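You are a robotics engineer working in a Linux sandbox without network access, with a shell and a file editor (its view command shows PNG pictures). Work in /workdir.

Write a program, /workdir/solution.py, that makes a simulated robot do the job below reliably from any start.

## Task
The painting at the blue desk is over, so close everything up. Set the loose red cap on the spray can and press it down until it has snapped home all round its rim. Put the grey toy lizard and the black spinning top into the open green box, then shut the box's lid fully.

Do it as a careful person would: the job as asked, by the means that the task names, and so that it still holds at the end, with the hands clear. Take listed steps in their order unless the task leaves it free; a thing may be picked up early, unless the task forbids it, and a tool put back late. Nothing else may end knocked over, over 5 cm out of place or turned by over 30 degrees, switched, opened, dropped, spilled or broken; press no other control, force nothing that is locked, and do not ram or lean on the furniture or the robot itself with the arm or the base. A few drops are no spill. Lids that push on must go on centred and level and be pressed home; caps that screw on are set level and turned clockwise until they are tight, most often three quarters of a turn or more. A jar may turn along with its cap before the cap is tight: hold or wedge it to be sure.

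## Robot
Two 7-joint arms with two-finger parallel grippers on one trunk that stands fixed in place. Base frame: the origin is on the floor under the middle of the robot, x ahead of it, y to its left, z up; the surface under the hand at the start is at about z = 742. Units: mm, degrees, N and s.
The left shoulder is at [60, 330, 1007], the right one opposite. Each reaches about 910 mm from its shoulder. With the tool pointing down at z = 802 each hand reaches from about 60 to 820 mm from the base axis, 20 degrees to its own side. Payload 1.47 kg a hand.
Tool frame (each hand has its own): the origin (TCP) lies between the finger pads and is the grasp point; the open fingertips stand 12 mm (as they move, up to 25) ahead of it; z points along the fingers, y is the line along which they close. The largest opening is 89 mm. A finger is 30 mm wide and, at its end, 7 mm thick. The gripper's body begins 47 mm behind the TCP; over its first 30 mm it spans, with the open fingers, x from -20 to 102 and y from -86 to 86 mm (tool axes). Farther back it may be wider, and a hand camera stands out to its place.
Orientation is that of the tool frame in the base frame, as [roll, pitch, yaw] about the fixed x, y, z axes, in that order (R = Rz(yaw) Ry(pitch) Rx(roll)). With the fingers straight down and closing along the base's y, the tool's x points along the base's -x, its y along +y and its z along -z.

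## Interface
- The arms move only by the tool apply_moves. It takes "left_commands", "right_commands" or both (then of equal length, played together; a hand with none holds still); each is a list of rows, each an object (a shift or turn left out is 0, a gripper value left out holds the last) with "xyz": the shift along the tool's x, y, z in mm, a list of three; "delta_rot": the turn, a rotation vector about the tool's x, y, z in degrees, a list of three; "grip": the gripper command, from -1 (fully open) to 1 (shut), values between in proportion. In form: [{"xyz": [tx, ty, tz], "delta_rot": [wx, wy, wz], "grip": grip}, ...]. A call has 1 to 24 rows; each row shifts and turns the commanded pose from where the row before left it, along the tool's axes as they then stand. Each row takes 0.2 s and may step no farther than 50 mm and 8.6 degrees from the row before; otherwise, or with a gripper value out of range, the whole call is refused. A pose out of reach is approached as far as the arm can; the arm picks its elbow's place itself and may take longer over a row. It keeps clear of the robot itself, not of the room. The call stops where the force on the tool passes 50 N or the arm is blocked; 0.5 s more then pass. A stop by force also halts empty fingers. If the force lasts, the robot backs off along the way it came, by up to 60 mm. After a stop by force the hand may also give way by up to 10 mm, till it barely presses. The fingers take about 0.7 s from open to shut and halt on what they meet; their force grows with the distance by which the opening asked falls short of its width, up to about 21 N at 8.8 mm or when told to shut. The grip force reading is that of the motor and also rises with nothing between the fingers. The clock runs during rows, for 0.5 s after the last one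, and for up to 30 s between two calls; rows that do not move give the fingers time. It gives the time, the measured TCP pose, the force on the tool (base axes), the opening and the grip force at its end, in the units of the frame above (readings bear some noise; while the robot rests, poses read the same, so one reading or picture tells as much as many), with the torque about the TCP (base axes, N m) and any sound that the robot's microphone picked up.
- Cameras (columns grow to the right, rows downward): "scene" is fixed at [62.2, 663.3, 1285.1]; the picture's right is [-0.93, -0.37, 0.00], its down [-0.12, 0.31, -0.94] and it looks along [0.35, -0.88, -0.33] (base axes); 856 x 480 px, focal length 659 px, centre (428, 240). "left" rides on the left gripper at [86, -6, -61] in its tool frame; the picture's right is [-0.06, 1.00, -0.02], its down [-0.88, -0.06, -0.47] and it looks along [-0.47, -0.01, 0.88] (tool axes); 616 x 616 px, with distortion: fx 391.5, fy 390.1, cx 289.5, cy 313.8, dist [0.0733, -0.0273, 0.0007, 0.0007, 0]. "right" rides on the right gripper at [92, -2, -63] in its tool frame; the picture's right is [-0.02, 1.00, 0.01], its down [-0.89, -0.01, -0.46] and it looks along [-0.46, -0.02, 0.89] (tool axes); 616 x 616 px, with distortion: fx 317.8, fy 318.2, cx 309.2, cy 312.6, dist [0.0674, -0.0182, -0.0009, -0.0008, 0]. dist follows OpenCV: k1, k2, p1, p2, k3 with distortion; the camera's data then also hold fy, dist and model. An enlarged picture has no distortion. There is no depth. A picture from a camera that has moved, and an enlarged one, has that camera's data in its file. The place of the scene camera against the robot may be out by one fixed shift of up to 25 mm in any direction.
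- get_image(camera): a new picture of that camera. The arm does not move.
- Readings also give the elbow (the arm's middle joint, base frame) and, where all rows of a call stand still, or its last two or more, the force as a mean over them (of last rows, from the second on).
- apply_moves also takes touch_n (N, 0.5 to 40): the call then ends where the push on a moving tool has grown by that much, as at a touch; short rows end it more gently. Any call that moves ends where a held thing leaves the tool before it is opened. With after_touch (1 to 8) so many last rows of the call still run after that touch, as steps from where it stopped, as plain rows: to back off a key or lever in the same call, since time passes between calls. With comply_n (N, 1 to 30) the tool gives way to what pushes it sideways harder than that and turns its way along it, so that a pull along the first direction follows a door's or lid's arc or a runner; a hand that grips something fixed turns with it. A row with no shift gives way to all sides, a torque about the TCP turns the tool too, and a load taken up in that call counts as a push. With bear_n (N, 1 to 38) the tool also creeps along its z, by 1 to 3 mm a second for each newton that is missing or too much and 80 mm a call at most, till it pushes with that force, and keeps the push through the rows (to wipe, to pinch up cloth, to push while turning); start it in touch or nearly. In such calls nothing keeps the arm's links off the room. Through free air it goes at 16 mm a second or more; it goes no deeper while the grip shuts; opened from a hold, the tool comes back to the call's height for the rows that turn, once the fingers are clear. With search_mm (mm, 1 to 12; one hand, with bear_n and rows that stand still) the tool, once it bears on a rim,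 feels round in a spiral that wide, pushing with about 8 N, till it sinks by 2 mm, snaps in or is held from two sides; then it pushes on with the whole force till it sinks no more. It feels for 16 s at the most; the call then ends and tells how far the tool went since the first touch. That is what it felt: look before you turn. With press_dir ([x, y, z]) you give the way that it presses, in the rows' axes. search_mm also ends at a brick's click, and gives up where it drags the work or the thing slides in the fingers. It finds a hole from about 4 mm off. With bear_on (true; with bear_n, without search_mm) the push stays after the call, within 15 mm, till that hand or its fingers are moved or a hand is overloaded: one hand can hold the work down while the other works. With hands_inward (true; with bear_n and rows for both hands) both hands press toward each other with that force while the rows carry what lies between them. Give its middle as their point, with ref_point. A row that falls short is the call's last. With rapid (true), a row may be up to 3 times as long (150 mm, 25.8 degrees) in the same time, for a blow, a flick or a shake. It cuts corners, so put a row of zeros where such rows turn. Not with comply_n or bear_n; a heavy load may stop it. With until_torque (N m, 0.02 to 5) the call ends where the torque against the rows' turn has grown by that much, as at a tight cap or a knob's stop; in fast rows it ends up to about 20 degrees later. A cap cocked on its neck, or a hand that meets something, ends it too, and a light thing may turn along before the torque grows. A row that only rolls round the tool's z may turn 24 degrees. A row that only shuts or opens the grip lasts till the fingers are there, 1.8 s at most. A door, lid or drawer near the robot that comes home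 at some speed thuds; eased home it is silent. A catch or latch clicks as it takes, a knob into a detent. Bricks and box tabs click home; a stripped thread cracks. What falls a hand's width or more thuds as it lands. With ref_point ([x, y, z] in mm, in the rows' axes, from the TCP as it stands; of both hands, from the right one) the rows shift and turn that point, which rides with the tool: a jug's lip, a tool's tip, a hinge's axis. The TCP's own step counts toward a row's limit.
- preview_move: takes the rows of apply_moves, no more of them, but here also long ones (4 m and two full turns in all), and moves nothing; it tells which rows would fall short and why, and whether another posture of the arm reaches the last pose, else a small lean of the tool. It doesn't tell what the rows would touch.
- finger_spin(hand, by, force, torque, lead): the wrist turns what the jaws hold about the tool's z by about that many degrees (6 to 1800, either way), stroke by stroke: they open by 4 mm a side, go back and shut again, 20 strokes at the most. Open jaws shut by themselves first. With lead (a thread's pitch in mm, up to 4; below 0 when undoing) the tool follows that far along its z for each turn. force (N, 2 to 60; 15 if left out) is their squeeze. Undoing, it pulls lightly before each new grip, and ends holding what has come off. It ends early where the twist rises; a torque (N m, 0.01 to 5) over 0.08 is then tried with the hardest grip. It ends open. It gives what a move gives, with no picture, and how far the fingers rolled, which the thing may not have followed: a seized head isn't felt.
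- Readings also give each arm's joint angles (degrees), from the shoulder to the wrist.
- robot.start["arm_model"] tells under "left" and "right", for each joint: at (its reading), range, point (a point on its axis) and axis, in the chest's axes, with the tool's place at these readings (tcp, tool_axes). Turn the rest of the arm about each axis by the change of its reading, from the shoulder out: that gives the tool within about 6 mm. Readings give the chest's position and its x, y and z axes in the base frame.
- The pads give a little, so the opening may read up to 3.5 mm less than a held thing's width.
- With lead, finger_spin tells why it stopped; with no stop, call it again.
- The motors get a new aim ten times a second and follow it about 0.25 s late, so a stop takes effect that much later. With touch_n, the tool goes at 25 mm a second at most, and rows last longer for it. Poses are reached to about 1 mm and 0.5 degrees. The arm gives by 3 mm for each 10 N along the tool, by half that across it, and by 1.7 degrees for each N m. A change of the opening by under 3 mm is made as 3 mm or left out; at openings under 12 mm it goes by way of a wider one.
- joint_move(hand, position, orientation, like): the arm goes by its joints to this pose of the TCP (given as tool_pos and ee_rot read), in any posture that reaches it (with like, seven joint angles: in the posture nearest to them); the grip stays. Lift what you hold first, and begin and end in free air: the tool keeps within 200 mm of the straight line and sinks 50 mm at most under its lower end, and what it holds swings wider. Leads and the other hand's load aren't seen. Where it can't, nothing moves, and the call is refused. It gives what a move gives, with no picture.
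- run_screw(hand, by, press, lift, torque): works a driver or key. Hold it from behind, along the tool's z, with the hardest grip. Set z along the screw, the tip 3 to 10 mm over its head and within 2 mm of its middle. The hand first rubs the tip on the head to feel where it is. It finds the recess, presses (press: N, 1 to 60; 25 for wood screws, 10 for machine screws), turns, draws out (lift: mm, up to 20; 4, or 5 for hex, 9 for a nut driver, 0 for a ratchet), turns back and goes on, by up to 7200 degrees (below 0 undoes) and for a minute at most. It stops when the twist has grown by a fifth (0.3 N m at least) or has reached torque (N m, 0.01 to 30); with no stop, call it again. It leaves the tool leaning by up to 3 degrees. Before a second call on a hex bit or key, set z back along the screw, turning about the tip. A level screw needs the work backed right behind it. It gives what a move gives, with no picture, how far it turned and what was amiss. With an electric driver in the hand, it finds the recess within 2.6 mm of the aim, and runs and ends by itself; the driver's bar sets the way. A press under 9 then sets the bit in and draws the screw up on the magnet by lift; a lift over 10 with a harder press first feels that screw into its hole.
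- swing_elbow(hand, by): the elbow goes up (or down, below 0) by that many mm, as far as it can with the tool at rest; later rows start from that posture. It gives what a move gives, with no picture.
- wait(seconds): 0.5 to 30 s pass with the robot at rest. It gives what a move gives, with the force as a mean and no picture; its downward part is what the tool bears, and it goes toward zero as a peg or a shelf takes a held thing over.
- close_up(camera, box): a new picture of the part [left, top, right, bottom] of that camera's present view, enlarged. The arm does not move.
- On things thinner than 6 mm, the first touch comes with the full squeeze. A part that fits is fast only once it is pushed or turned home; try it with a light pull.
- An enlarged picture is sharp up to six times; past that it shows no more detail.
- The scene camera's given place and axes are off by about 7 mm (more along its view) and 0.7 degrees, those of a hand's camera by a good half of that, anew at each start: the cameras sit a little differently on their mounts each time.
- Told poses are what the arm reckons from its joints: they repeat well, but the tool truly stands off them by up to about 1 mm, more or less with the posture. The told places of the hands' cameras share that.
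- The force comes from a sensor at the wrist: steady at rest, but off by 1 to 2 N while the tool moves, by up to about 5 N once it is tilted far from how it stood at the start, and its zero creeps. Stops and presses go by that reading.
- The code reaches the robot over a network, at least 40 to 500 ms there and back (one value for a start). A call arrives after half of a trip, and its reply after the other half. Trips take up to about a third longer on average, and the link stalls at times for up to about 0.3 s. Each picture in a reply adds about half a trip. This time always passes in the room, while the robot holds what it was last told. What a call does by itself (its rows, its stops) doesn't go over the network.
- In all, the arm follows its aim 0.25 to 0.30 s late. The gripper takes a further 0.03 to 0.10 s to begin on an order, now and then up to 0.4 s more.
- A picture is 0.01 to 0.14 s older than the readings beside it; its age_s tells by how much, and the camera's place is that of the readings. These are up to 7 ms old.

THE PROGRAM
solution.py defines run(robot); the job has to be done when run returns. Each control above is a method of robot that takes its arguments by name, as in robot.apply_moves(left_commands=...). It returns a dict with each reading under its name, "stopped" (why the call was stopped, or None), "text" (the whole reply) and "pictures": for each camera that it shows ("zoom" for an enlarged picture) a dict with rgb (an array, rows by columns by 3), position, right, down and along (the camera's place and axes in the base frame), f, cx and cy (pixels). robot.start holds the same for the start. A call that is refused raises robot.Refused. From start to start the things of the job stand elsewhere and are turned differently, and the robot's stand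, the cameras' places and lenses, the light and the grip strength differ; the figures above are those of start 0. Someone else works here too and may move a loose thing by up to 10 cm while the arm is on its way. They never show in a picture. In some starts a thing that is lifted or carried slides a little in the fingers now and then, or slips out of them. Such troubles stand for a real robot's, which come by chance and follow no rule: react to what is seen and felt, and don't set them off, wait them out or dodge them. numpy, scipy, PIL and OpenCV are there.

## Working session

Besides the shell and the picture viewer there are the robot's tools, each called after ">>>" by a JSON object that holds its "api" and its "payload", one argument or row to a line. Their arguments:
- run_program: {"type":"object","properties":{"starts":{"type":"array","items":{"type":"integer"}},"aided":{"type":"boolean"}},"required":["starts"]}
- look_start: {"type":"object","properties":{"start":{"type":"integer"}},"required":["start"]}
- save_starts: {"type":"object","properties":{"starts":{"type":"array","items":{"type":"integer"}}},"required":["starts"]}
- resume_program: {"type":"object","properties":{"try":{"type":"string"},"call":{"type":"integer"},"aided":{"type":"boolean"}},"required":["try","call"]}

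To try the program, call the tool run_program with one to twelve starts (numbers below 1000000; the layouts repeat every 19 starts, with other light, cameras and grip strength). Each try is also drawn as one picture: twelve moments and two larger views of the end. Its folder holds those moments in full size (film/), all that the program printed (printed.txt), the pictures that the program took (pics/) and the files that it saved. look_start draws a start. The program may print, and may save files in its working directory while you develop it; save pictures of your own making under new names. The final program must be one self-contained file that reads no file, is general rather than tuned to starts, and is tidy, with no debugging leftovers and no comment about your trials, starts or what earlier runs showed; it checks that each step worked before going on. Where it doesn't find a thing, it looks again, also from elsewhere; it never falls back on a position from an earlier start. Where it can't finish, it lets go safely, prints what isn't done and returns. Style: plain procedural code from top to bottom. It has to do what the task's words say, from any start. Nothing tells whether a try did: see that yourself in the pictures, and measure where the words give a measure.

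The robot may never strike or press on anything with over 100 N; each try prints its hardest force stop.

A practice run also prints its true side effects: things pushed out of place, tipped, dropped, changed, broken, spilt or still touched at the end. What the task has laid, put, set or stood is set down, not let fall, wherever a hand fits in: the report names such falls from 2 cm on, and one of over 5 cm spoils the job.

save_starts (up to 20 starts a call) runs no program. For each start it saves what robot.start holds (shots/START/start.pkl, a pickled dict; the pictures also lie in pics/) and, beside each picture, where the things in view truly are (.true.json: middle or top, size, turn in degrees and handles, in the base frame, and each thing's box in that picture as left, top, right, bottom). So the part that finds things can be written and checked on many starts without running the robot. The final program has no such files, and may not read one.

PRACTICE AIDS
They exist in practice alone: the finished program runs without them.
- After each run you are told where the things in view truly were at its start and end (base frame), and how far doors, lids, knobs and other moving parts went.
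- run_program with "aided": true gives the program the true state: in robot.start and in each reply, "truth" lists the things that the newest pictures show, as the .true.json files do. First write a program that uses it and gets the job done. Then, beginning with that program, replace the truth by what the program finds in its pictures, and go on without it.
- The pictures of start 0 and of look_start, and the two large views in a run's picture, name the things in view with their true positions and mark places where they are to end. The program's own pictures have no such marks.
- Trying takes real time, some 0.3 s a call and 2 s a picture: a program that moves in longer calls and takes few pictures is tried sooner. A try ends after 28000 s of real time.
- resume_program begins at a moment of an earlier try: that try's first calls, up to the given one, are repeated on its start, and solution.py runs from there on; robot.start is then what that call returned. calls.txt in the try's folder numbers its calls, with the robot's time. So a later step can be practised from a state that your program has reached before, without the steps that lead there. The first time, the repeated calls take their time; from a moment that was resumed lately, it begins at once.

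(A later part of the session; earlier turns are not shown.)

View /workdir/v/m_right0.png

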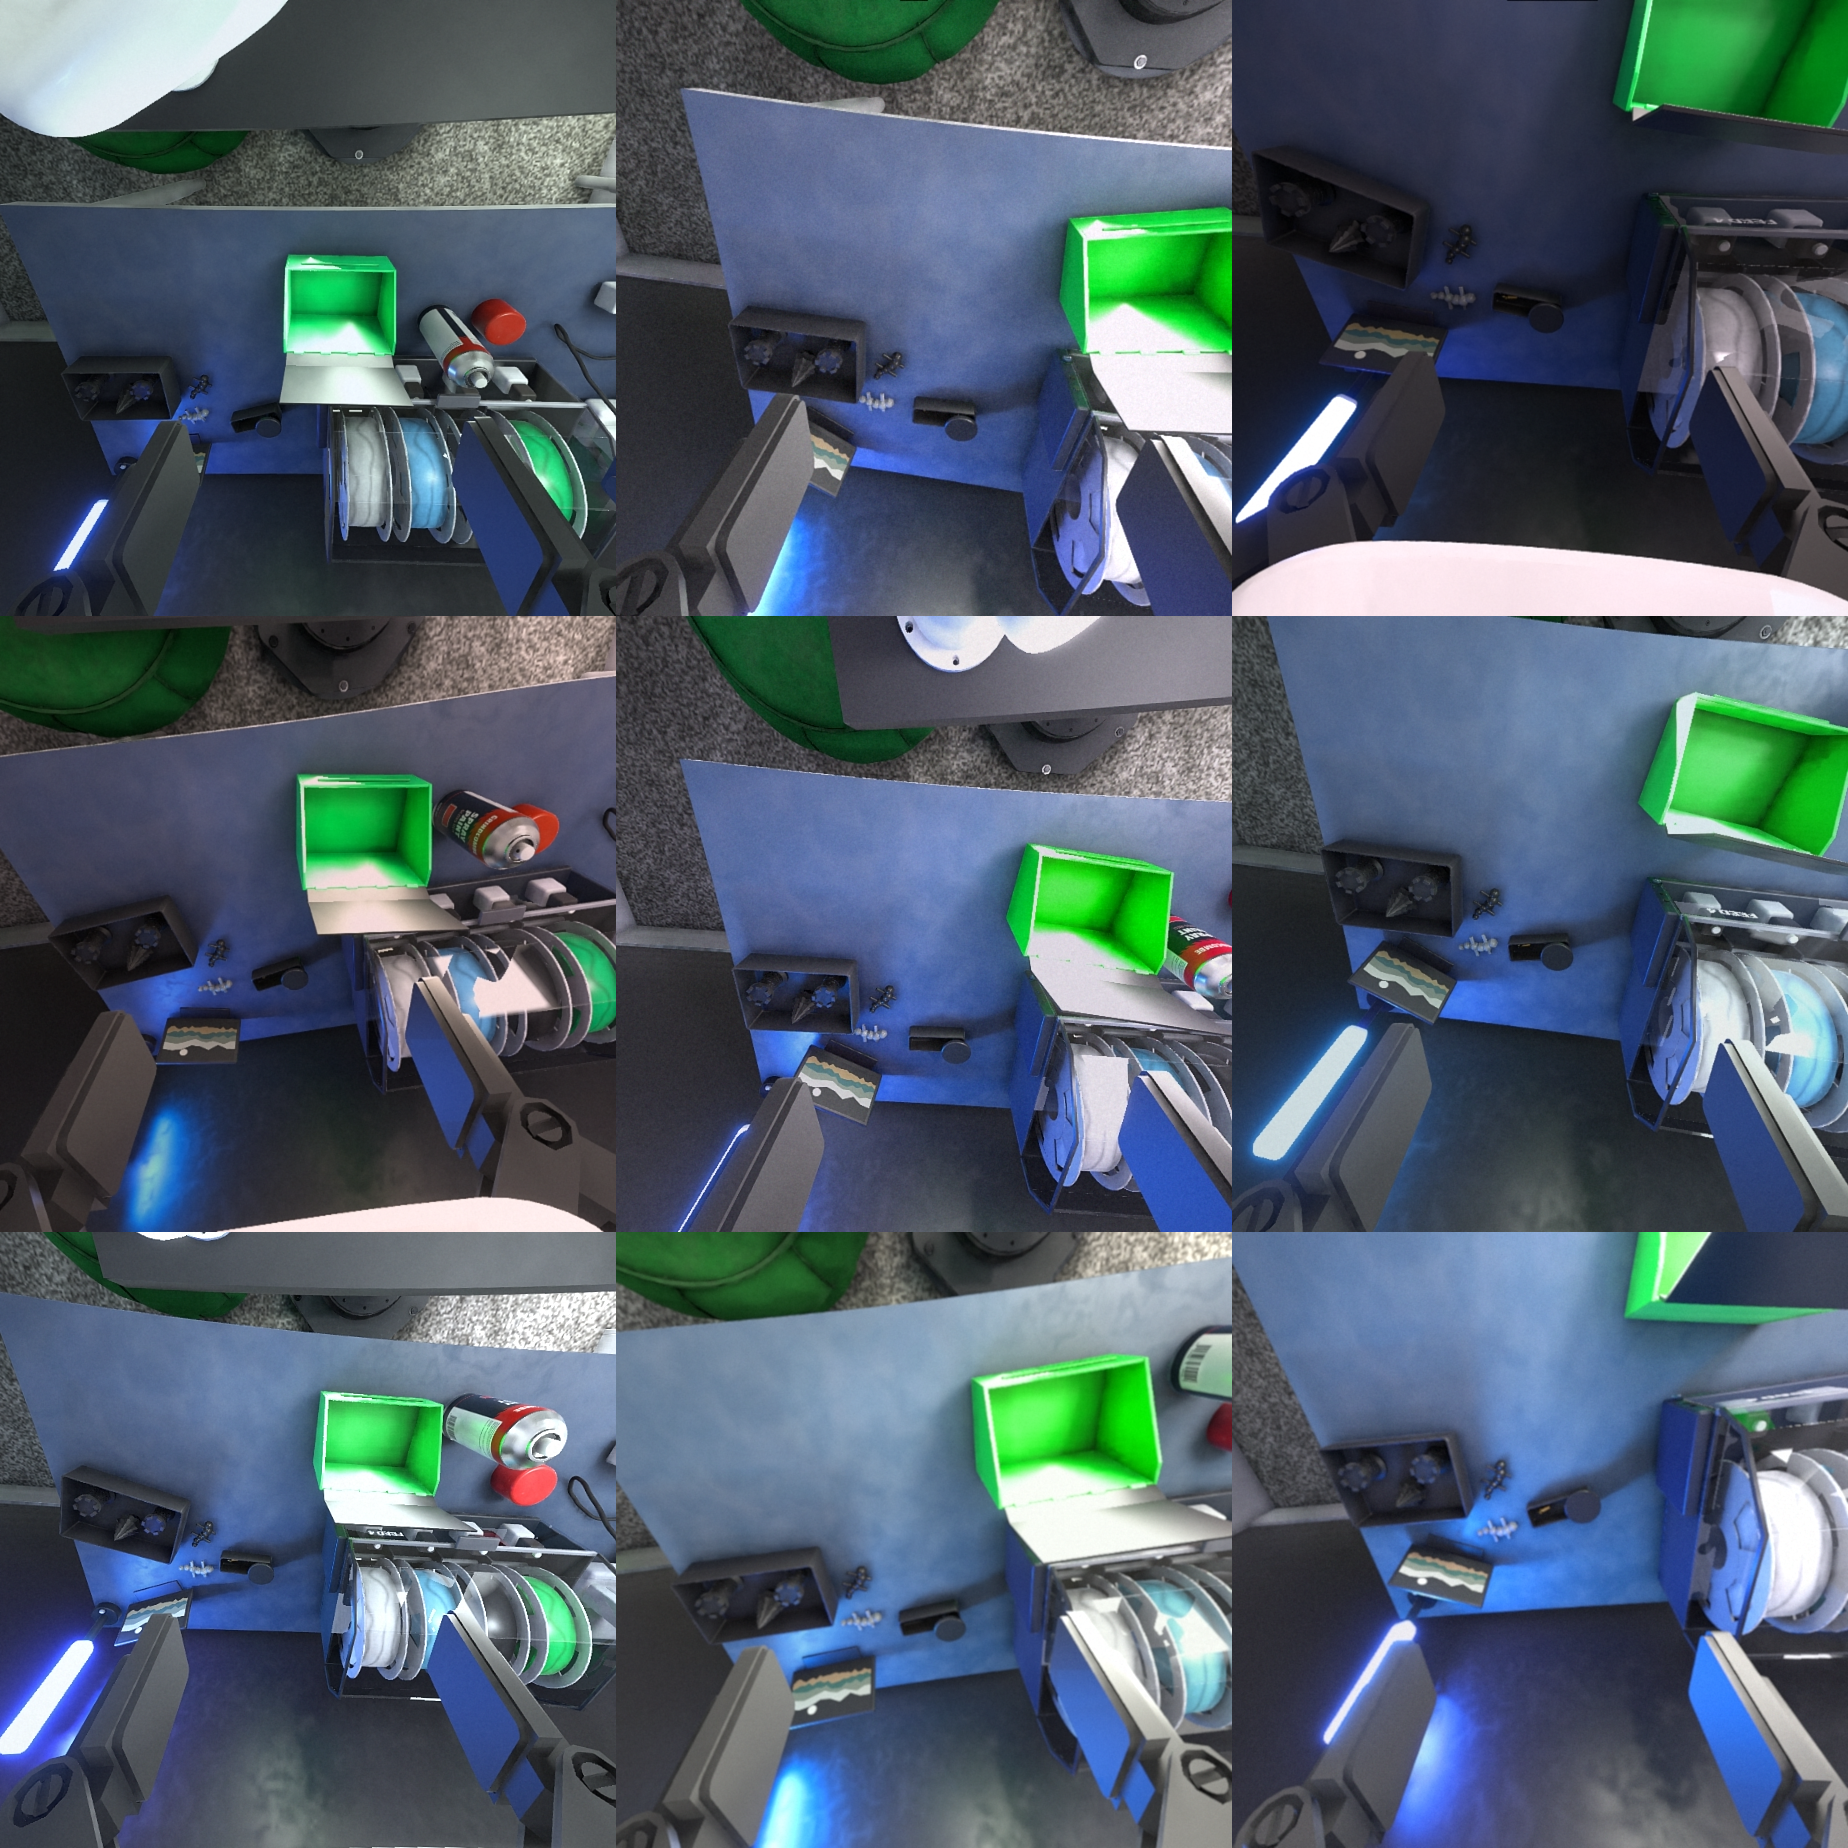

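View /workdir/v/m_left0.png

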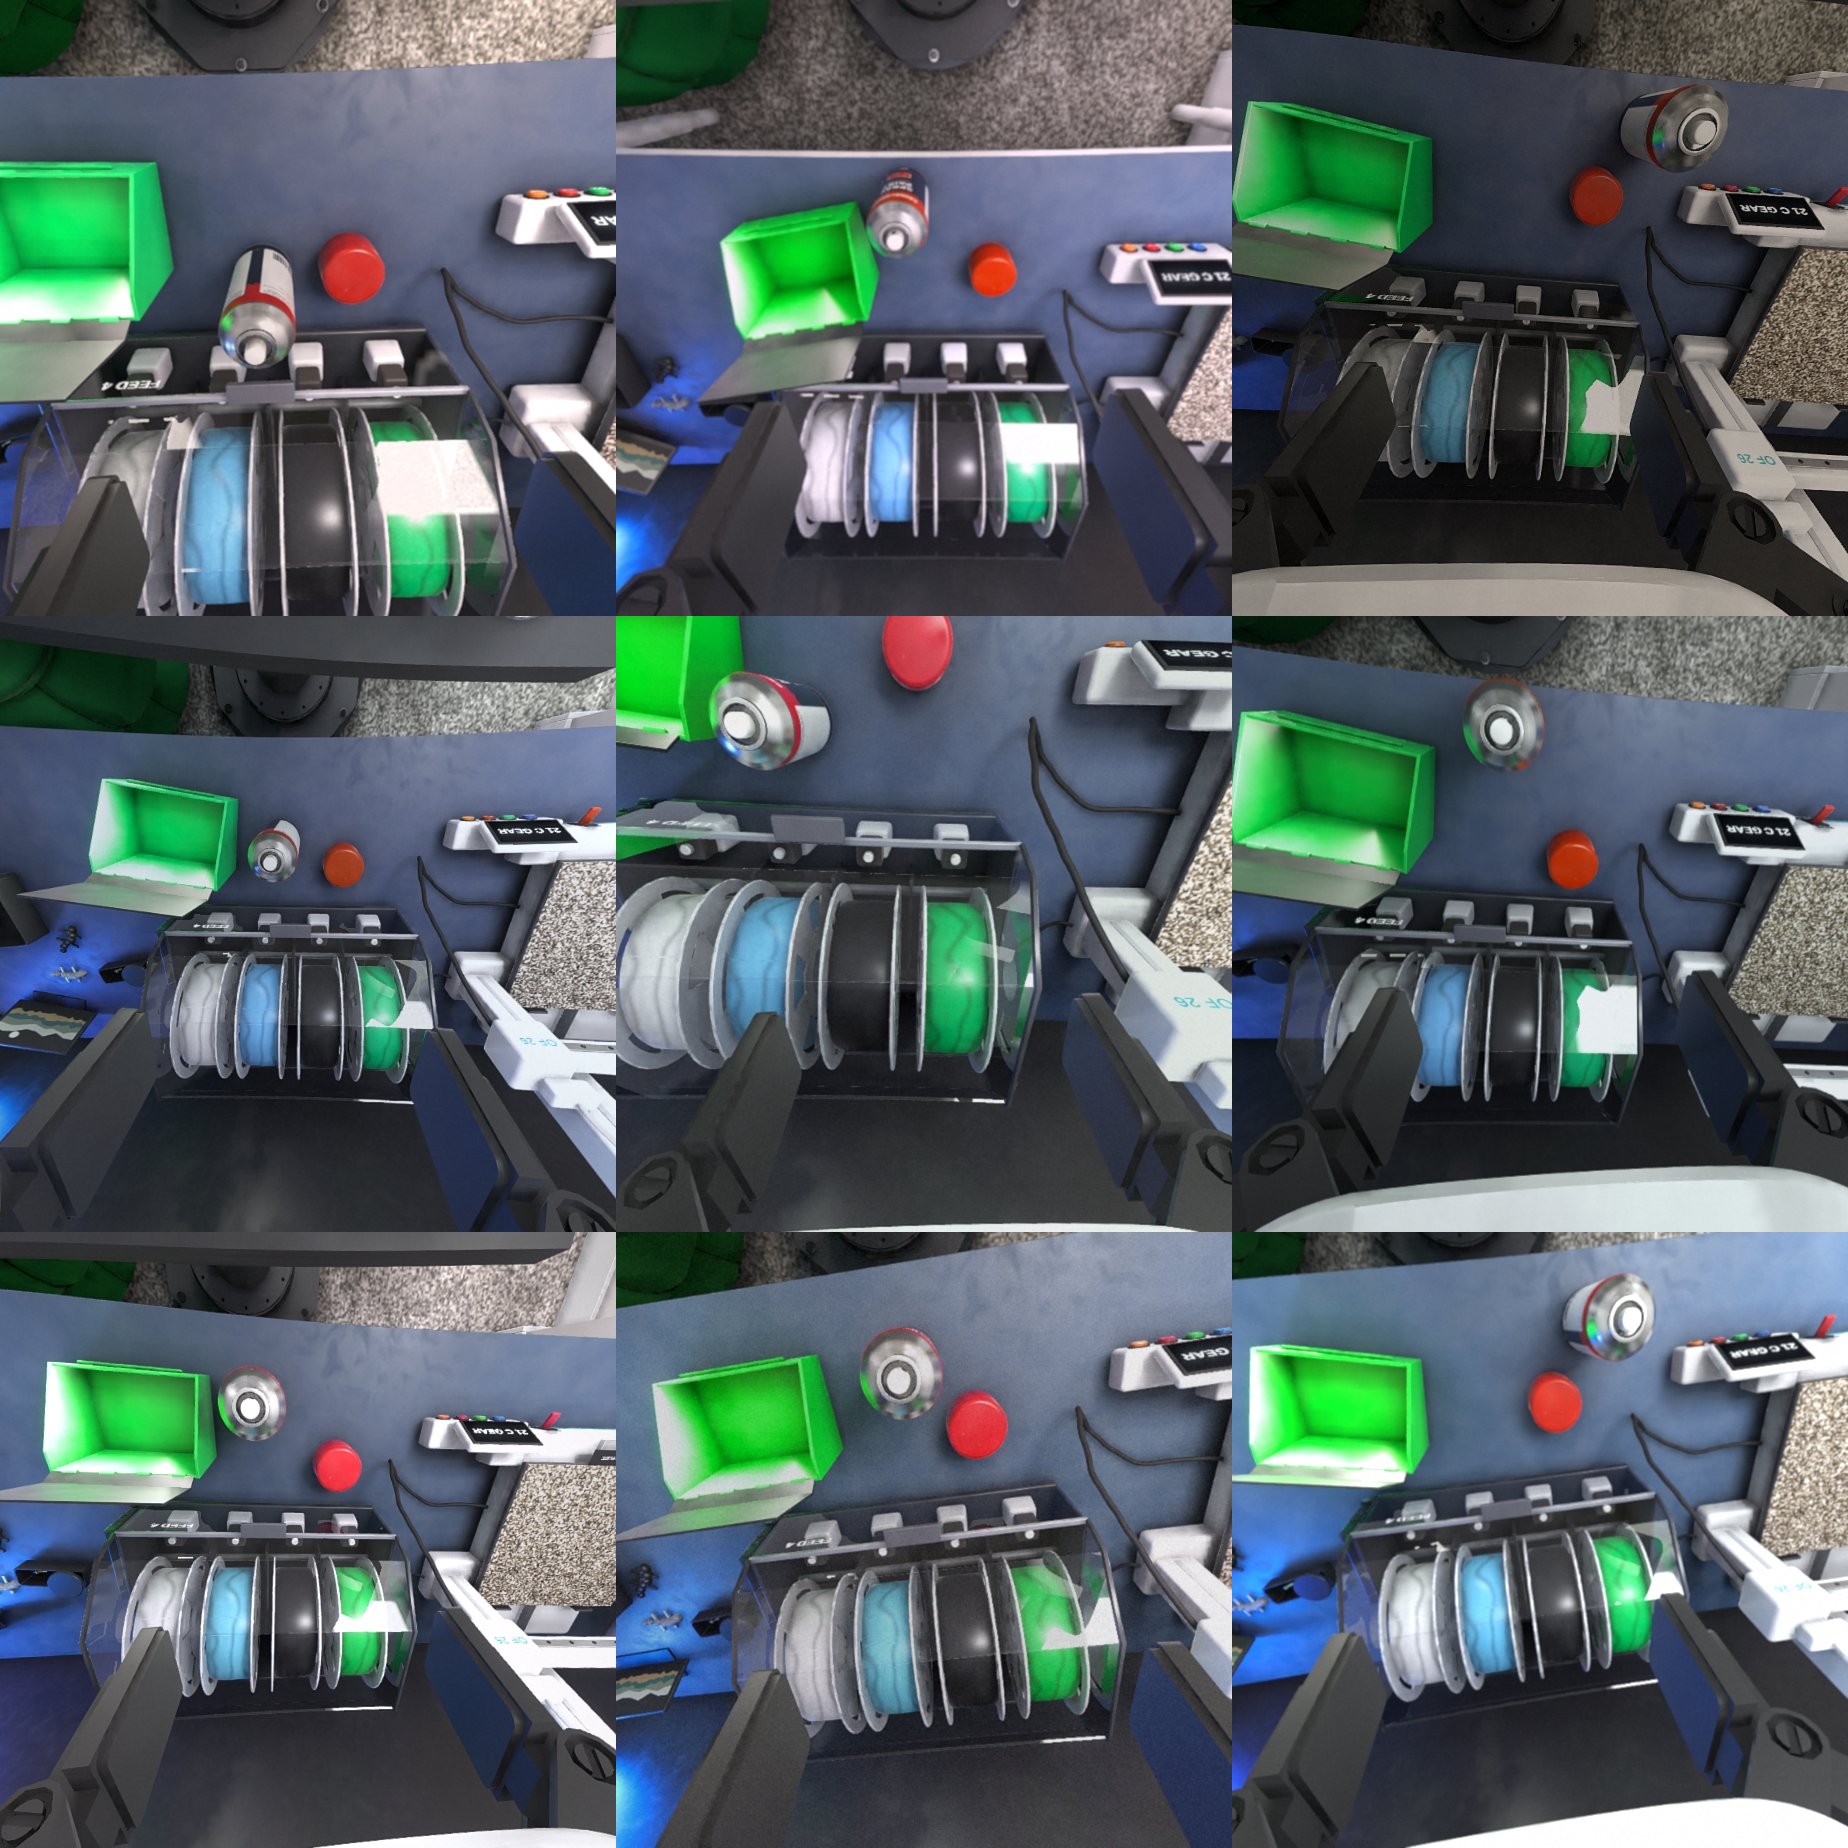

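View /workdir/v/m_right1.png

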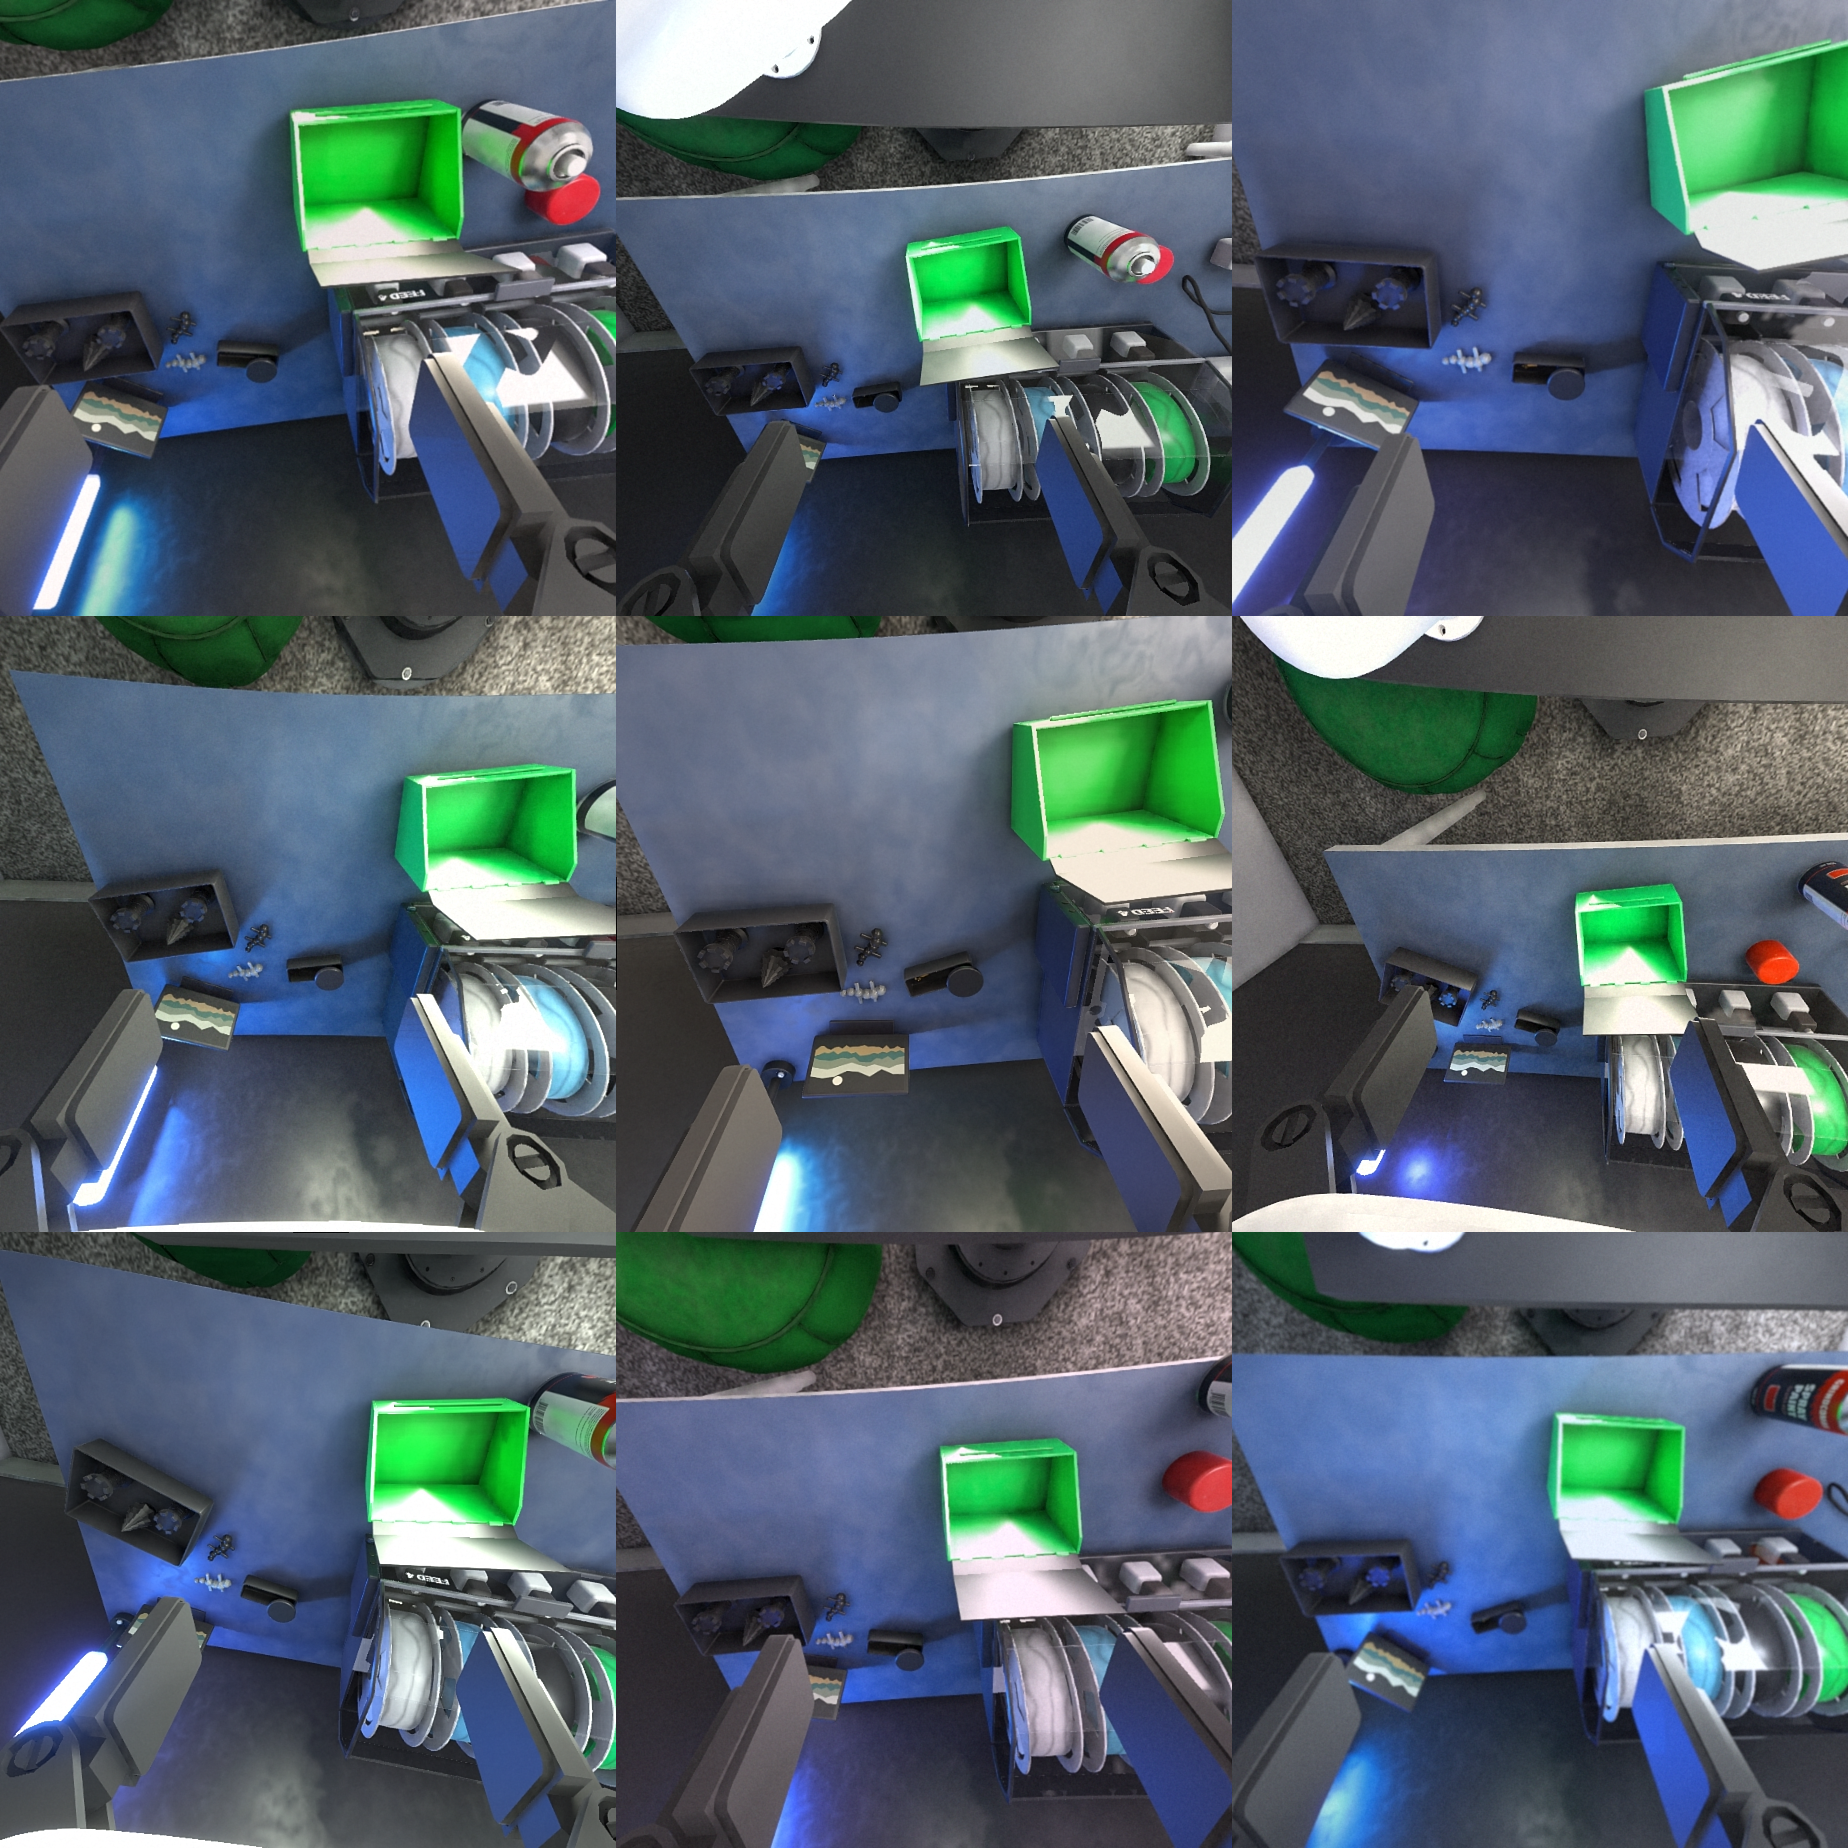

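```bash
cd /workdir; python3 -c "
import json
for s in [2,7]:
  seen=set()
  for c in ['scene','right','left']:
    for t in json.load(open(f'shots/{s}/pics/000_{c}.true.json'))['things']:
      t.pop('box',0)
      k=str(t)
      if k not in seen: seen.add(k); print(s,t)
"
```

```text
2 {'name': 'spray can', 'centre': [298.0, 222.0, 839.0], 'size': [65.0, 65.0, 175.0], 'yaw': 134.0, 'tilt': 0, 'foot_top_z': [751.0, 927.0]}
2 {'name': 'toy lizard', 'centre': [653.0, -417.0, 757.0], 'size': [68.0, 40.0, 11.0], 'yaw': -87.0, 'tilt': 0, 'foot_top_z': [751.0, 762.0]}
2 {'name': 'green parts box inside', 'top': [369.0, -122.0, 755.0], 'size': [130.0, 89.0], 'yaw': -98.0}
2 {'name': 'spinning top', 'centre': [654.0, -272.0, 778.0], 'size': [50.0, 50.0, 45.0], 'yaw': -153.0, 'tilt': 0, 'foot_top_z': [755.0, 800.0]}
2 {'name': 'green parts box lid', 'centre': [419.0, -129.0, 923.0], 'handles': [[412.0, -128.0, 972.0]], 'moves': 'turns', 'axis': [0.14, 0.99, 0.0], 'pivot': [417.0, -129.0, 871.0], 'now': 112.0, 'shut_open': [0.0, 112.0]}
2 {'name': 'spool feeder lid', 'centre': [642.0, 39.0, 944.0], 'handles': [[487.0, 43.0, 885.0]], 'moves': 'turns', 'axis': [0.03, 1.0, 0.0], 'pivot': [781.0, 35.0, 881.0], 'now': -0.0, 'shut_open': [0.0, 72.0]}
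2 {'name': 'filament spool', 'centre': [649.0, -92.0, 874.0], 'size': [200.0, 200.0, 64.0], 'yaw': -2.0, 'tilt': 90, 'foot_top_z': [733.0, 1016.0]}
2 {'name': 'spool feeder dry button', 'centre': [492.0, -153.0, 786.0], 'handles': [[489.0, -153.0, 786.0]], 'moves': 'slides', 'axis': [1.0, -0.03, 0.0], 'now': -0.0, 'shut_open': [0.0, 3.0]}
2 {'name': 'lid', 'centre': [375.0, 170.0, 777.0], 'size': [65.0, 65.0, 51.0], 'yaw': -59.0, 'tilt': 0, 'foot_top_z': [751.0, 802.0]}
2 {'name': 'green parts box', 'centre': [367.0, -122.0, 810.0], 'size': [154.0, 107.0, 116.0], 'yaw': -98.0, 'tilt': 0, 'foot_top_z': [752.0, 868.0]}
2 {'name': 'gantry lead', 'centre': [481.0, 287.0, 832.0], 'corners': [[580.0, 296.0, 976.0], [504.0, 427.0, 776.0], [412.0, 248.0, 782.0], [427.0, 239.0, 821.0]], 'top_z': 976.0}
2 {'name': 'filament spool', 'centre': [654.0, 84.0, 874.0], 'size': [200.0, 200.0, 64.0], 'yaw': -2.0, 'tilt': 90, 'foot_top_z': [752.0, 997.0]}
2 {'name': 'filament spool', 'centre': [652.0, -4.0, 874.0], 'size': [200.0, 200.0, 64.0], 'yaw': -2.0, 'tilt': 90, 'foot_top_z': [738.0, 1011.0]}
2 {'name': 'filament spool', 'centre': [657.0, 172.0, 874.0], 'size': [200.0, 200.0, 64.0], 'yaw': 177.0, 'tilt': 90, 'foot_top_z': [774.0, 974.0]}
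2 {'name': 'nozzle tray', 'centre': [649.0, -303.0, 765.0], 'size': [100.0, 36.0, 28.0], 'yaw': -101.0, 'tilt': 0, 'foot_top_z': [751.0, 779.0]}
2 {'name': 'toy lizard', 'centre': [570.0, -396.0, 757.0], 'size': [68.0, 40.0, 11.0], 'yaw': -32.0, 'tilt': 0, 'foot_top_z': [751.0, 762.0]}
7 {'name': 'spray can', 'centre': [330.0, 59.0, 833.0], 'size': [70.0, 70.0, 188.0], 'yaw': -126.0, 'tilt': 0, 'foot_top_z': [739.0, 927.0]}
7 {'name': 'toy lizard', 'centre': [673.0, -389.0, 744.0], 'size': [68.0, 40.0, 11.0], 'yaw': -82.0, 'tilt': 0, 'foot_top_z': [739.0, 750.0]}
7 {'name': 'green parts box inside', 'top': [375.0, -120.0, 742.0], 'size': [133.0, 91.0], 'yaw': -86.0}
7 {'name': 'spinning top', 'centre': [670.0, -246.0, 765.0], 'size': [50.0, 50.0, 45.0], 'yaw': 36.0, 'tilt': 0, 'foot_top_z': [743.0, 788.0]}
7 {'name': 'green parts box lid', 'centre': [425.0, -117.0, 914.0], 'handles': [[418.0, -117.0, 964.0]], 'moves': 'turns', 'axis': [-0.06, 1.0, 0.0], 'pivot': [424.0, -117.0, 861.0], 'now': 112.0, 'shut_open': [0.0, 112.0]}
7 {'name': 'green parts box', 'centre': [372.0, -120.0, 798.0], 'size': [157.0, 109.0, 119.0], 'yaw': -86.0, 'tilt': 0, 'foot_top_z': [739.0, 857.0]}
7 {'name': 'spool feeder lid', 'centre': [638.0, 55.0, 931.0], 'handles': [[483.0, 49.0, 873.0]], 'moves': 'turns', 'axis': [-0.04, 1.0, 0.0], 'pivot': [777.0, 60.0, 869.0], 'now': -0.0, 'shut_open': [0.0, 72.0]}
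7 {'name': 'spool feeder dry button', 'centre': [502.0, -147.0, 774.0], 'handles': [[498.0, -147.0, 774.0]], 'moves': 'slides', 'axis': [1.0, 0.04, 0.0], 'now': -0.0, 'shut_open': [0.0, 3.0]}
7 {'name': 'lid', 'centre': [402.0, 131.0, 766.0], 'size': [70.0, 70.0, 54.0], 'yaw': -147.0, 'tilt': 0, 'foot_top_z': [739.0, 793.0]}
7 {'name': 'filament spool', 'centre': [648.0, 100.0, 862.0], 'size': [200.0, 200.0, 64.0], 'yaw': 2.0, 'tilt': 90, 'foot_top_z': [739.0, 984.0]}
7 {'name': 'model tower', 'centre': [558.0, -459.0, 772.0], 'size': [38.0, 36.0, 58.0], 'yaw': -88.0, 'tilt': 0, 'foot_top_z': [743.0, 801.0]}
7 {'name': 'gantry lead', 'centre': [462.0, 292.0, 819.0], 'corners': [[560.0, 307.0, 964.0], [475.0, 433.0, 764.0], [395.0, 248.0, 769.0], [410.0, 240.0, 808.0]], 'top_z': 964.0}
7 {'name': 'filament spool', 'centre': [651.0, 12.0, 862.0], 'size': [200.0, 200.0, 64.0], 'yaw': 2.0, 'tilt': 90, 'foot_top_z': [725.0, 998.0]}
7 {'name': 'filament spool', 'centre': [654.0, -76.0, 862.0], 'size': [200.0, 200.0, 64.0], 'yaw': 2.0, 'tilt': 90, 'foot_top_z': [720.0, 1003.0]}
7 {'name': 'filament spool', 'centre': [644.0, 188.0, 862.0], 'size': [200.0, 200.0, 64.0], 'yaw': -179.0, 'tilt': 90, 'foot_top_z': [762.0, 962.0]}
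7 {'name': 'toy lizard', 'centre': [595.0, -384.0, 744.0], 'size': [68.0, 40.0, 11.0], 'yaw': -28.0, 'tilt': 0, 'foot_top_z': [739.0, 750.0]}
```

```bash
cd /workdir; mkdir -p dev; cat > dev/base.py <<'E'
import numpy as np, cv2, pickle, time
from scipy.spatial.transform import Rotation as Rot
S={}
def note(r):
    S.update({k:v for k,v in r.items() if k not in('pictures',)})
    return r
def pose(h):
    return np.array(S[h+'_tool_pos'],float), Rot.from_euler('xyz',S[h+'_ee_rot'],degrees=True).as_matrix()
def down(yaw=0,pitch=0,roll=0):
    # pitch>0: fingers lean forward (away from camera)
    return (Rot.from_euler('z',yaw,degrees=True)*Rot.from_euler('y',-pitch,degrees=True)*Rot.from_euler('x',roll,degrees=True)).as_matrix()@np.diag([-1.,1,-1])
def rows_to(p0,R0,p1,R1,step=40,turn=8,grip=None):
    rv=Rot.from_matrix(R0.T@R1).as_rotvec(degrees=True)
    n=int(max(1,np.ceil(np.linalg.norm(p1-p0)/step),np.ceil(np.linalg.norm(rv)/turn)))
    out=[];R=R0
    for i in range(n):
        r={'xyz':(R.T@(p1-p0)/n).tolist(),'delta_rot':(rv/n).tolist()}
        if grip is not None: r['grip']=grip
        out.append(r); R=R@Rot.from_rotvec(rv/n,degrees=True).as_matrix()
    return out
def go(robot,h,p,R=None,step=40,turn=8,grip=None,**kw):
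    p0,R0=pose(h)
    if R is None: R=R0
    rows=rows_to(p0,R0,np.array(p,float),R,step,turn,grip)
    for i in range(0,len(rows),24):
        r=note(robot.apply_moves(**{h+'_commands':rows[i:i+24]},**kw))
        if r['stopped']: break
    q,Q=pose(h)
    print('go',h,np.round(p,1),'->',q,'rot err',round(np.degrees(Rot.from_matrix(Q.T@R).magnitude()),2),r['stopped'],S[h+'_wrist_force'],S[h+'_joint angles'],S['clock'])
    return r
def grip(robot,h,g):
    r=note(robot.apply_moves(**{h+'_commands':[{'grip':g}]}))
    print('grip',h,g,S[h+'_grip_width'],S[h+'_grasp_force'],S[h+'_wrist_force'],r['stopped'])
    return r
def thing(r,name):
    return [t for t in (r['truth']['things'] if isinstance(r['truth'],dict) else r['truth']) if t['name']==name]
E
cat dev/base.py - > solution.py <<'E'
def run(robot):
    note(robot.start)
    print(robot.start['truth'])
    print([m for m in dir(robot) if not m.startswith('_')])
    r=robot.close_up(camera='scene',box=[270,0,500,230]); print(r['text'], r.keys(), {k:v for k,v in r['pictures']['zoom'].items() if k!='rgb'})
    r=go(robot,'right',[620,-360,940],down(0,-10))
    print(r['text'], r.keys(), r['pictures'].keys())
    r=robot.get_image(camera='right'); print(r['text'], r.keys())
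    r=robot.close_up(camera='right',box=[200,200,500,500])
    r=go(robot,'right',[640,-340,850],down(0,0))
    r=robot.get_image(camera='right')
    r=go(robot,'right',[520,-320,800],down(0,40))
    r=robot.get_image(camera='right')
    r=robot.close_up(camera='right',box=[250,200,450,400])
    r=go(robot,'right',[400,-400,1000],down(0,0))
    r=go(robot,'left',[440,90,980],down(0,0))
    r=robot.get_image(camera='left')
    r=robot.close_up(camera='scene',box=[240,280,500,480])
    r=robot.get_image(camera='scene')
    grip(robot,'left',1)
    r=robot.get_image(camera='scene')
    r=robot.get_image(camera='left')
E
```

```text
(no output)
```

>>> {"api": "run_program", "payload": {
  "starts": [0],
  "aided": true
}}

```text
start 0: the program ran to its end; ended at 14 s after 17 calls; force stops 0; side effects: none; picture: runs/002_start0/film.png
truly, at the start (base frame, mm): spray can middle [459.0, 45.0, 828.0], turned 94.0 degrees; toy lizard middle [676.0, -421.0, 747.0], turned -72.0 degrees; green parts box inside top [395.0, -129.0, 745.0], turned -93.0 degrees; spinning top middle [667.0, -259.0, 768.0], turned -53.0 degrees; green parts box lid middle [446.0, -132.0, 917.0], turned to 112.0 degrees (shut 0.0, open 112.0); spool feeder lid middle [674.0, 38.0, 934.0], turned to -0.0 degrees (shut 0.0, open 72.0); lid middle [453.0, 137.0, 766.0], turned -96.0 degrees; gantry lead middle [521.0, 281.0, 821.0]; green parts box middle [393.0, -129.0, 801.0], turned -93.0 degrees; filament spool middle [686.0, 83.0, 864.0], turned -2.0 degrees; filament spool middle [684.0, -5.0, 864.0], turned -2.0 degrees; filament spool middle [688.0, 171.0, 864.0], turned 177.0 degrees; open printer preheat button middle [390.0, 310.0, 767.0], slid to -0.0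 (shut 0.0, open 3.0); filament spool middle [681.0, -93.0, 864.0], turned -2.0 degrees; open printer stop button middle [391.0, 338.0, 767.0], slid to -0.0 (shut 0.0, open 3.0); spool feeder dry button middle [524.0, -154.0, 776.0], slid to -0.0 (shut 0.0, open 3.0)
truly, at the end (base frame, mm): spray can middle [459.0, 45.0, 828.0], turned 94.0 degrees; toy lizard middle [676.0, -421.0, 747.0], turned -72.0 degrees; green parts box inside top [395.0, -129.0, 745.0], turned -93.0 degrees; spinning top middle [667.0, -259.0, 768.0], turned -53.0 degrees; green parts box lid middle [446.0, -132.0, 917.0], turned to 112.0 degrees (shut 0.0, open 112.0); lid middle [453.0, 137.0, 766.0], turned -96.0 degrees; spool feeder lid middle [674.0, 38.0, 934.0], turned to -0.0 degrees (shut 0.0, open 72.0); gantry lead middle [521.0, 281.0, 821.0]; filament spool middle [686.0, 83.0, 864.0], turned -2.0 degrees; filament spool middle [684.0, -5.0, 864.0], turned -2.0 degrees; filament spool middle [688.0, 171.0, 864.0], turned 177.0 degrees; model tower middle [560.0, -472.0, 774.0], turned -92.0 degrees; green parts box middle [393.0, -129.0, 801.0], turned -93.0 degrees; spool feeder middle [672.0, 30.0, 805.0], turned -92.0 degrees; model tower middle [560.0, -565.0, 774.0], turned -12.0 degrees; filament spool middle [681.0, -93.0, 864.0], turned -2.0 degrees
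truly, parts that move: green parts box lid turns from 0 (shut) to 112 (open) degrees: 112 at the start, 112 to 112 on the way, 112 at the end; spool feeder lid turns from 0 (shut) to 72 (open) degrees: -0 at the start, -0 to -0 on the way, -0 at the end; open printer preheat button slides from 0 (shut) to 3 (open) mm: -0 at the start, -0 to -0 on the way, -0 at the end; open printer stop button slides from 0 (shut) to 3 (open) mm: -0 at the start, -0 to -0 on the way, -0 at the end; spool feeder dry button slides from 0 (shut) to 3 (open) mm: -0 at the start, -0 to -0 on the way, -0 at the end
es', 'axis': [1.0, -0.03, 0.0], 'now': -0.0, 'shut_open': [0.0, 3.0]}]
['Refused', 'start']
2.09 times; it has an f, cx and cy of its own dict_keys(['stopped', 'text', '2.09 times; it has an f, cx and cy of its own', 'truth', 'pictures']) {'position': array([  62.2,  663.3, 1285.1]), 'right': array([-0.9296, -0.3685,  0.    ]), 'down': array([-0.1234,  0.3113, -0.9423]), 'along': array([ 0.3472, -0.876 , -0.3348]), 'f': 1376.1, 'cx': 517.7, 'cy': 500.9, 'age_s': 0.127}
go right [ 620 -360  940] -> [ 620.9 -359.1  939.8] rot err 0.32 None [0.4, -0.6, 0.0] [-135.2, -64.2, 90.7, 78.6, 58.9, 102.8, 144.5] 3.3
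clock: 3.3
left_tool_pos: [383.2, 80.4, 1100.8]
left_ee_rot: [180.0, 0.0, -179.9]
left_wrist_force: [0.1, 0.2, 0.3]
left_ft_torque: [-0.04, 0.01, 0.0]
left_grip_width: 88.7
left_grasp_force: 0.0
left_joint angles: [40.7, -13.3, -2.6, 108.9, -0.6, 84.3, -141.7]
left_elbow: [49.0, 341.8, 1303.9]
right_tool_pos: [620.9, -359.1, 939.8]
right_ee_rot: [179.7, -10.1, -179.9]
right_wrist_force: [0.4, -0.6, 0.0]
right_ft_torque: [0.11, 0.04, -0.02]
right_grip_width: 88.7
right_grasp_force: 0.0
right_joint angles: [-135.2, -64.2, 90.7, 78.6, 58.9, 102.8, 144.5]
right_elbow: [284.0, -181.0, 1134.2]
right joints allow a turn about the tool's z of: [30.0, -340.0]
chest position: [-0.0, 0.1, 1007.0]
chest axes: [[1.0, -0.0001, 0.0], [0.0001, 1.0, -0.0001], [0.0, 0.0001, 1.0]] dict_keys(['stopped', 'text', 'clock', 'left_tool_pos', 'left_ee_rot', 'left_wrist_force', 'left_ft_torque', 'left_grip_width', 'left_grasp_force', 'left_joint angles', 'left_elbow', 'right_tool_pos', 'right_ee_rot', 'right_wrist_force', 'right_ft_torque', 'right_grip_width', 'right_grasp_force', 'right_joint angles', 'right_elbow', "right joints allow a turn about the tool's z of", 'chest position', 'chest axes', 'truth', 'pictures']) dict_keys([])
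taken dict_keys(['stopped', 'text', 'taken', 'truth', 'pictures'])
go right [ 640 -340  850] -> [ 638.7 -340.3  849.6] rot err 0.37 None [-0.3, 0.0, -0.3] [-125.7, -70.3, 94.1, 94.4, 70.5, 84.3, 141.5] 5.3
go right [ 520 -320  800] -> [ 519.7 -320.3  800.1] rot err 0.2 None [0.5, -0.1, 0.3] [-83.3, -74.4, 99.0, 149.5, 129.5, 51.9, 108.9] 7.4
go right [ 400 -400 1000] -> [ 401.4 -400.2 1001.3] rot err 0.2 None [0.1, -0.2, -0.1] [-92.2, -59.0, 55.3, 131.2, 44.9, 91.8, 126.0] 10.0
go left [440  90 980] -> [440.9  89.5 980. ] rot err 0.14 None [0.0, -0.4, -0.1] [38.1, -4.0, -5.7, 119.2, -0.4, 64.9, -147.4] 11.5
grip left 1 0.0 16.7 [-0.2, -0.1, -0.1] None
```

```bash
cd /workdir; ls -R runs/002_start0; cat runs/002_start0/calls.txt | cut -c1-200; cat > dev/mont.py <<'E'
import sys
from PIL import Image, ImageDraw
def mont(files,out,cols=3,size=616):
    rows=(len(files)+cols-1)//cols
    M=Image.new('RGB',(size*cols,size*rows))
    for i,f in enumerate(files):
        im=Image.open(f).convert('RGB') if isinstance(f,str) else Image.fromarray(f)
        k=size/max(im.size); im=im.resize((int(im.size[0]*k),int(im.size[1]*k)))
        if isinstance(f,str): ImageDraw.Draw(im).text((3,3),f[-40:],fill=(255,255,0))
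        M.paste(im,(size*(i%cols),size*(i//cols)))
    M.save(out)
if __name__=='__main__':
    mont(sys.argv[4:],sys.argv[1],int(sys.argv[2]),int(sys.argv[3]))
E
python3 dev/mont.py v/a.png 3 600 $(ls runs/002_start0/pics/*.png | grep -v 000_)
```

```text
runs/002_start0:
calls.txt
film
film.png
pics
printed.txt
solution.py

runs/002_start0/film:
00_0s.png
01_0s.png
02_5s.png
03_5s.png
04_12s.png
05_12s.png
06_12s.png
07_12s.png
08_14s.png
09_14s.png
10_14s.png
11_14s.png

runs/002_start0/pics:
000_left.json
000_left.png
000_right.json
000_right.png
000_scene.json
000_scene.png
001_zoom.json
001_zoom.png
003_right.json
003_right.png
004_zoom.json
004_zoom.png
007_right.json
007_right.png
009_right.json
009_right.png
010_zoom.json
010_zoom.png
014_left.json
014_left.png
015_zoom.json
015_zoom.png
016_scene.json
016_scene.png
018_scene.json
018_scene.png
019_left.json
019_left.png
1 0.1 s close_up
2 3.3 s apply_moves
3 3.5 s get_image
4 3.8 s close_up
5 5.3 s apply_moves
6 5.5 s get_image
7 7.4 s apply_moves
8 7.5 s get_image
9 7.8 s close_up
10 10.0 s apply_moves
11 11.5 s apply_moves
12 11.7 s get_image
13 11.9 s close_up
14 12.2 s get_image
15 13.8 s apply_moves
16 13.9 s get_image
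17 14.2 s get_image
```

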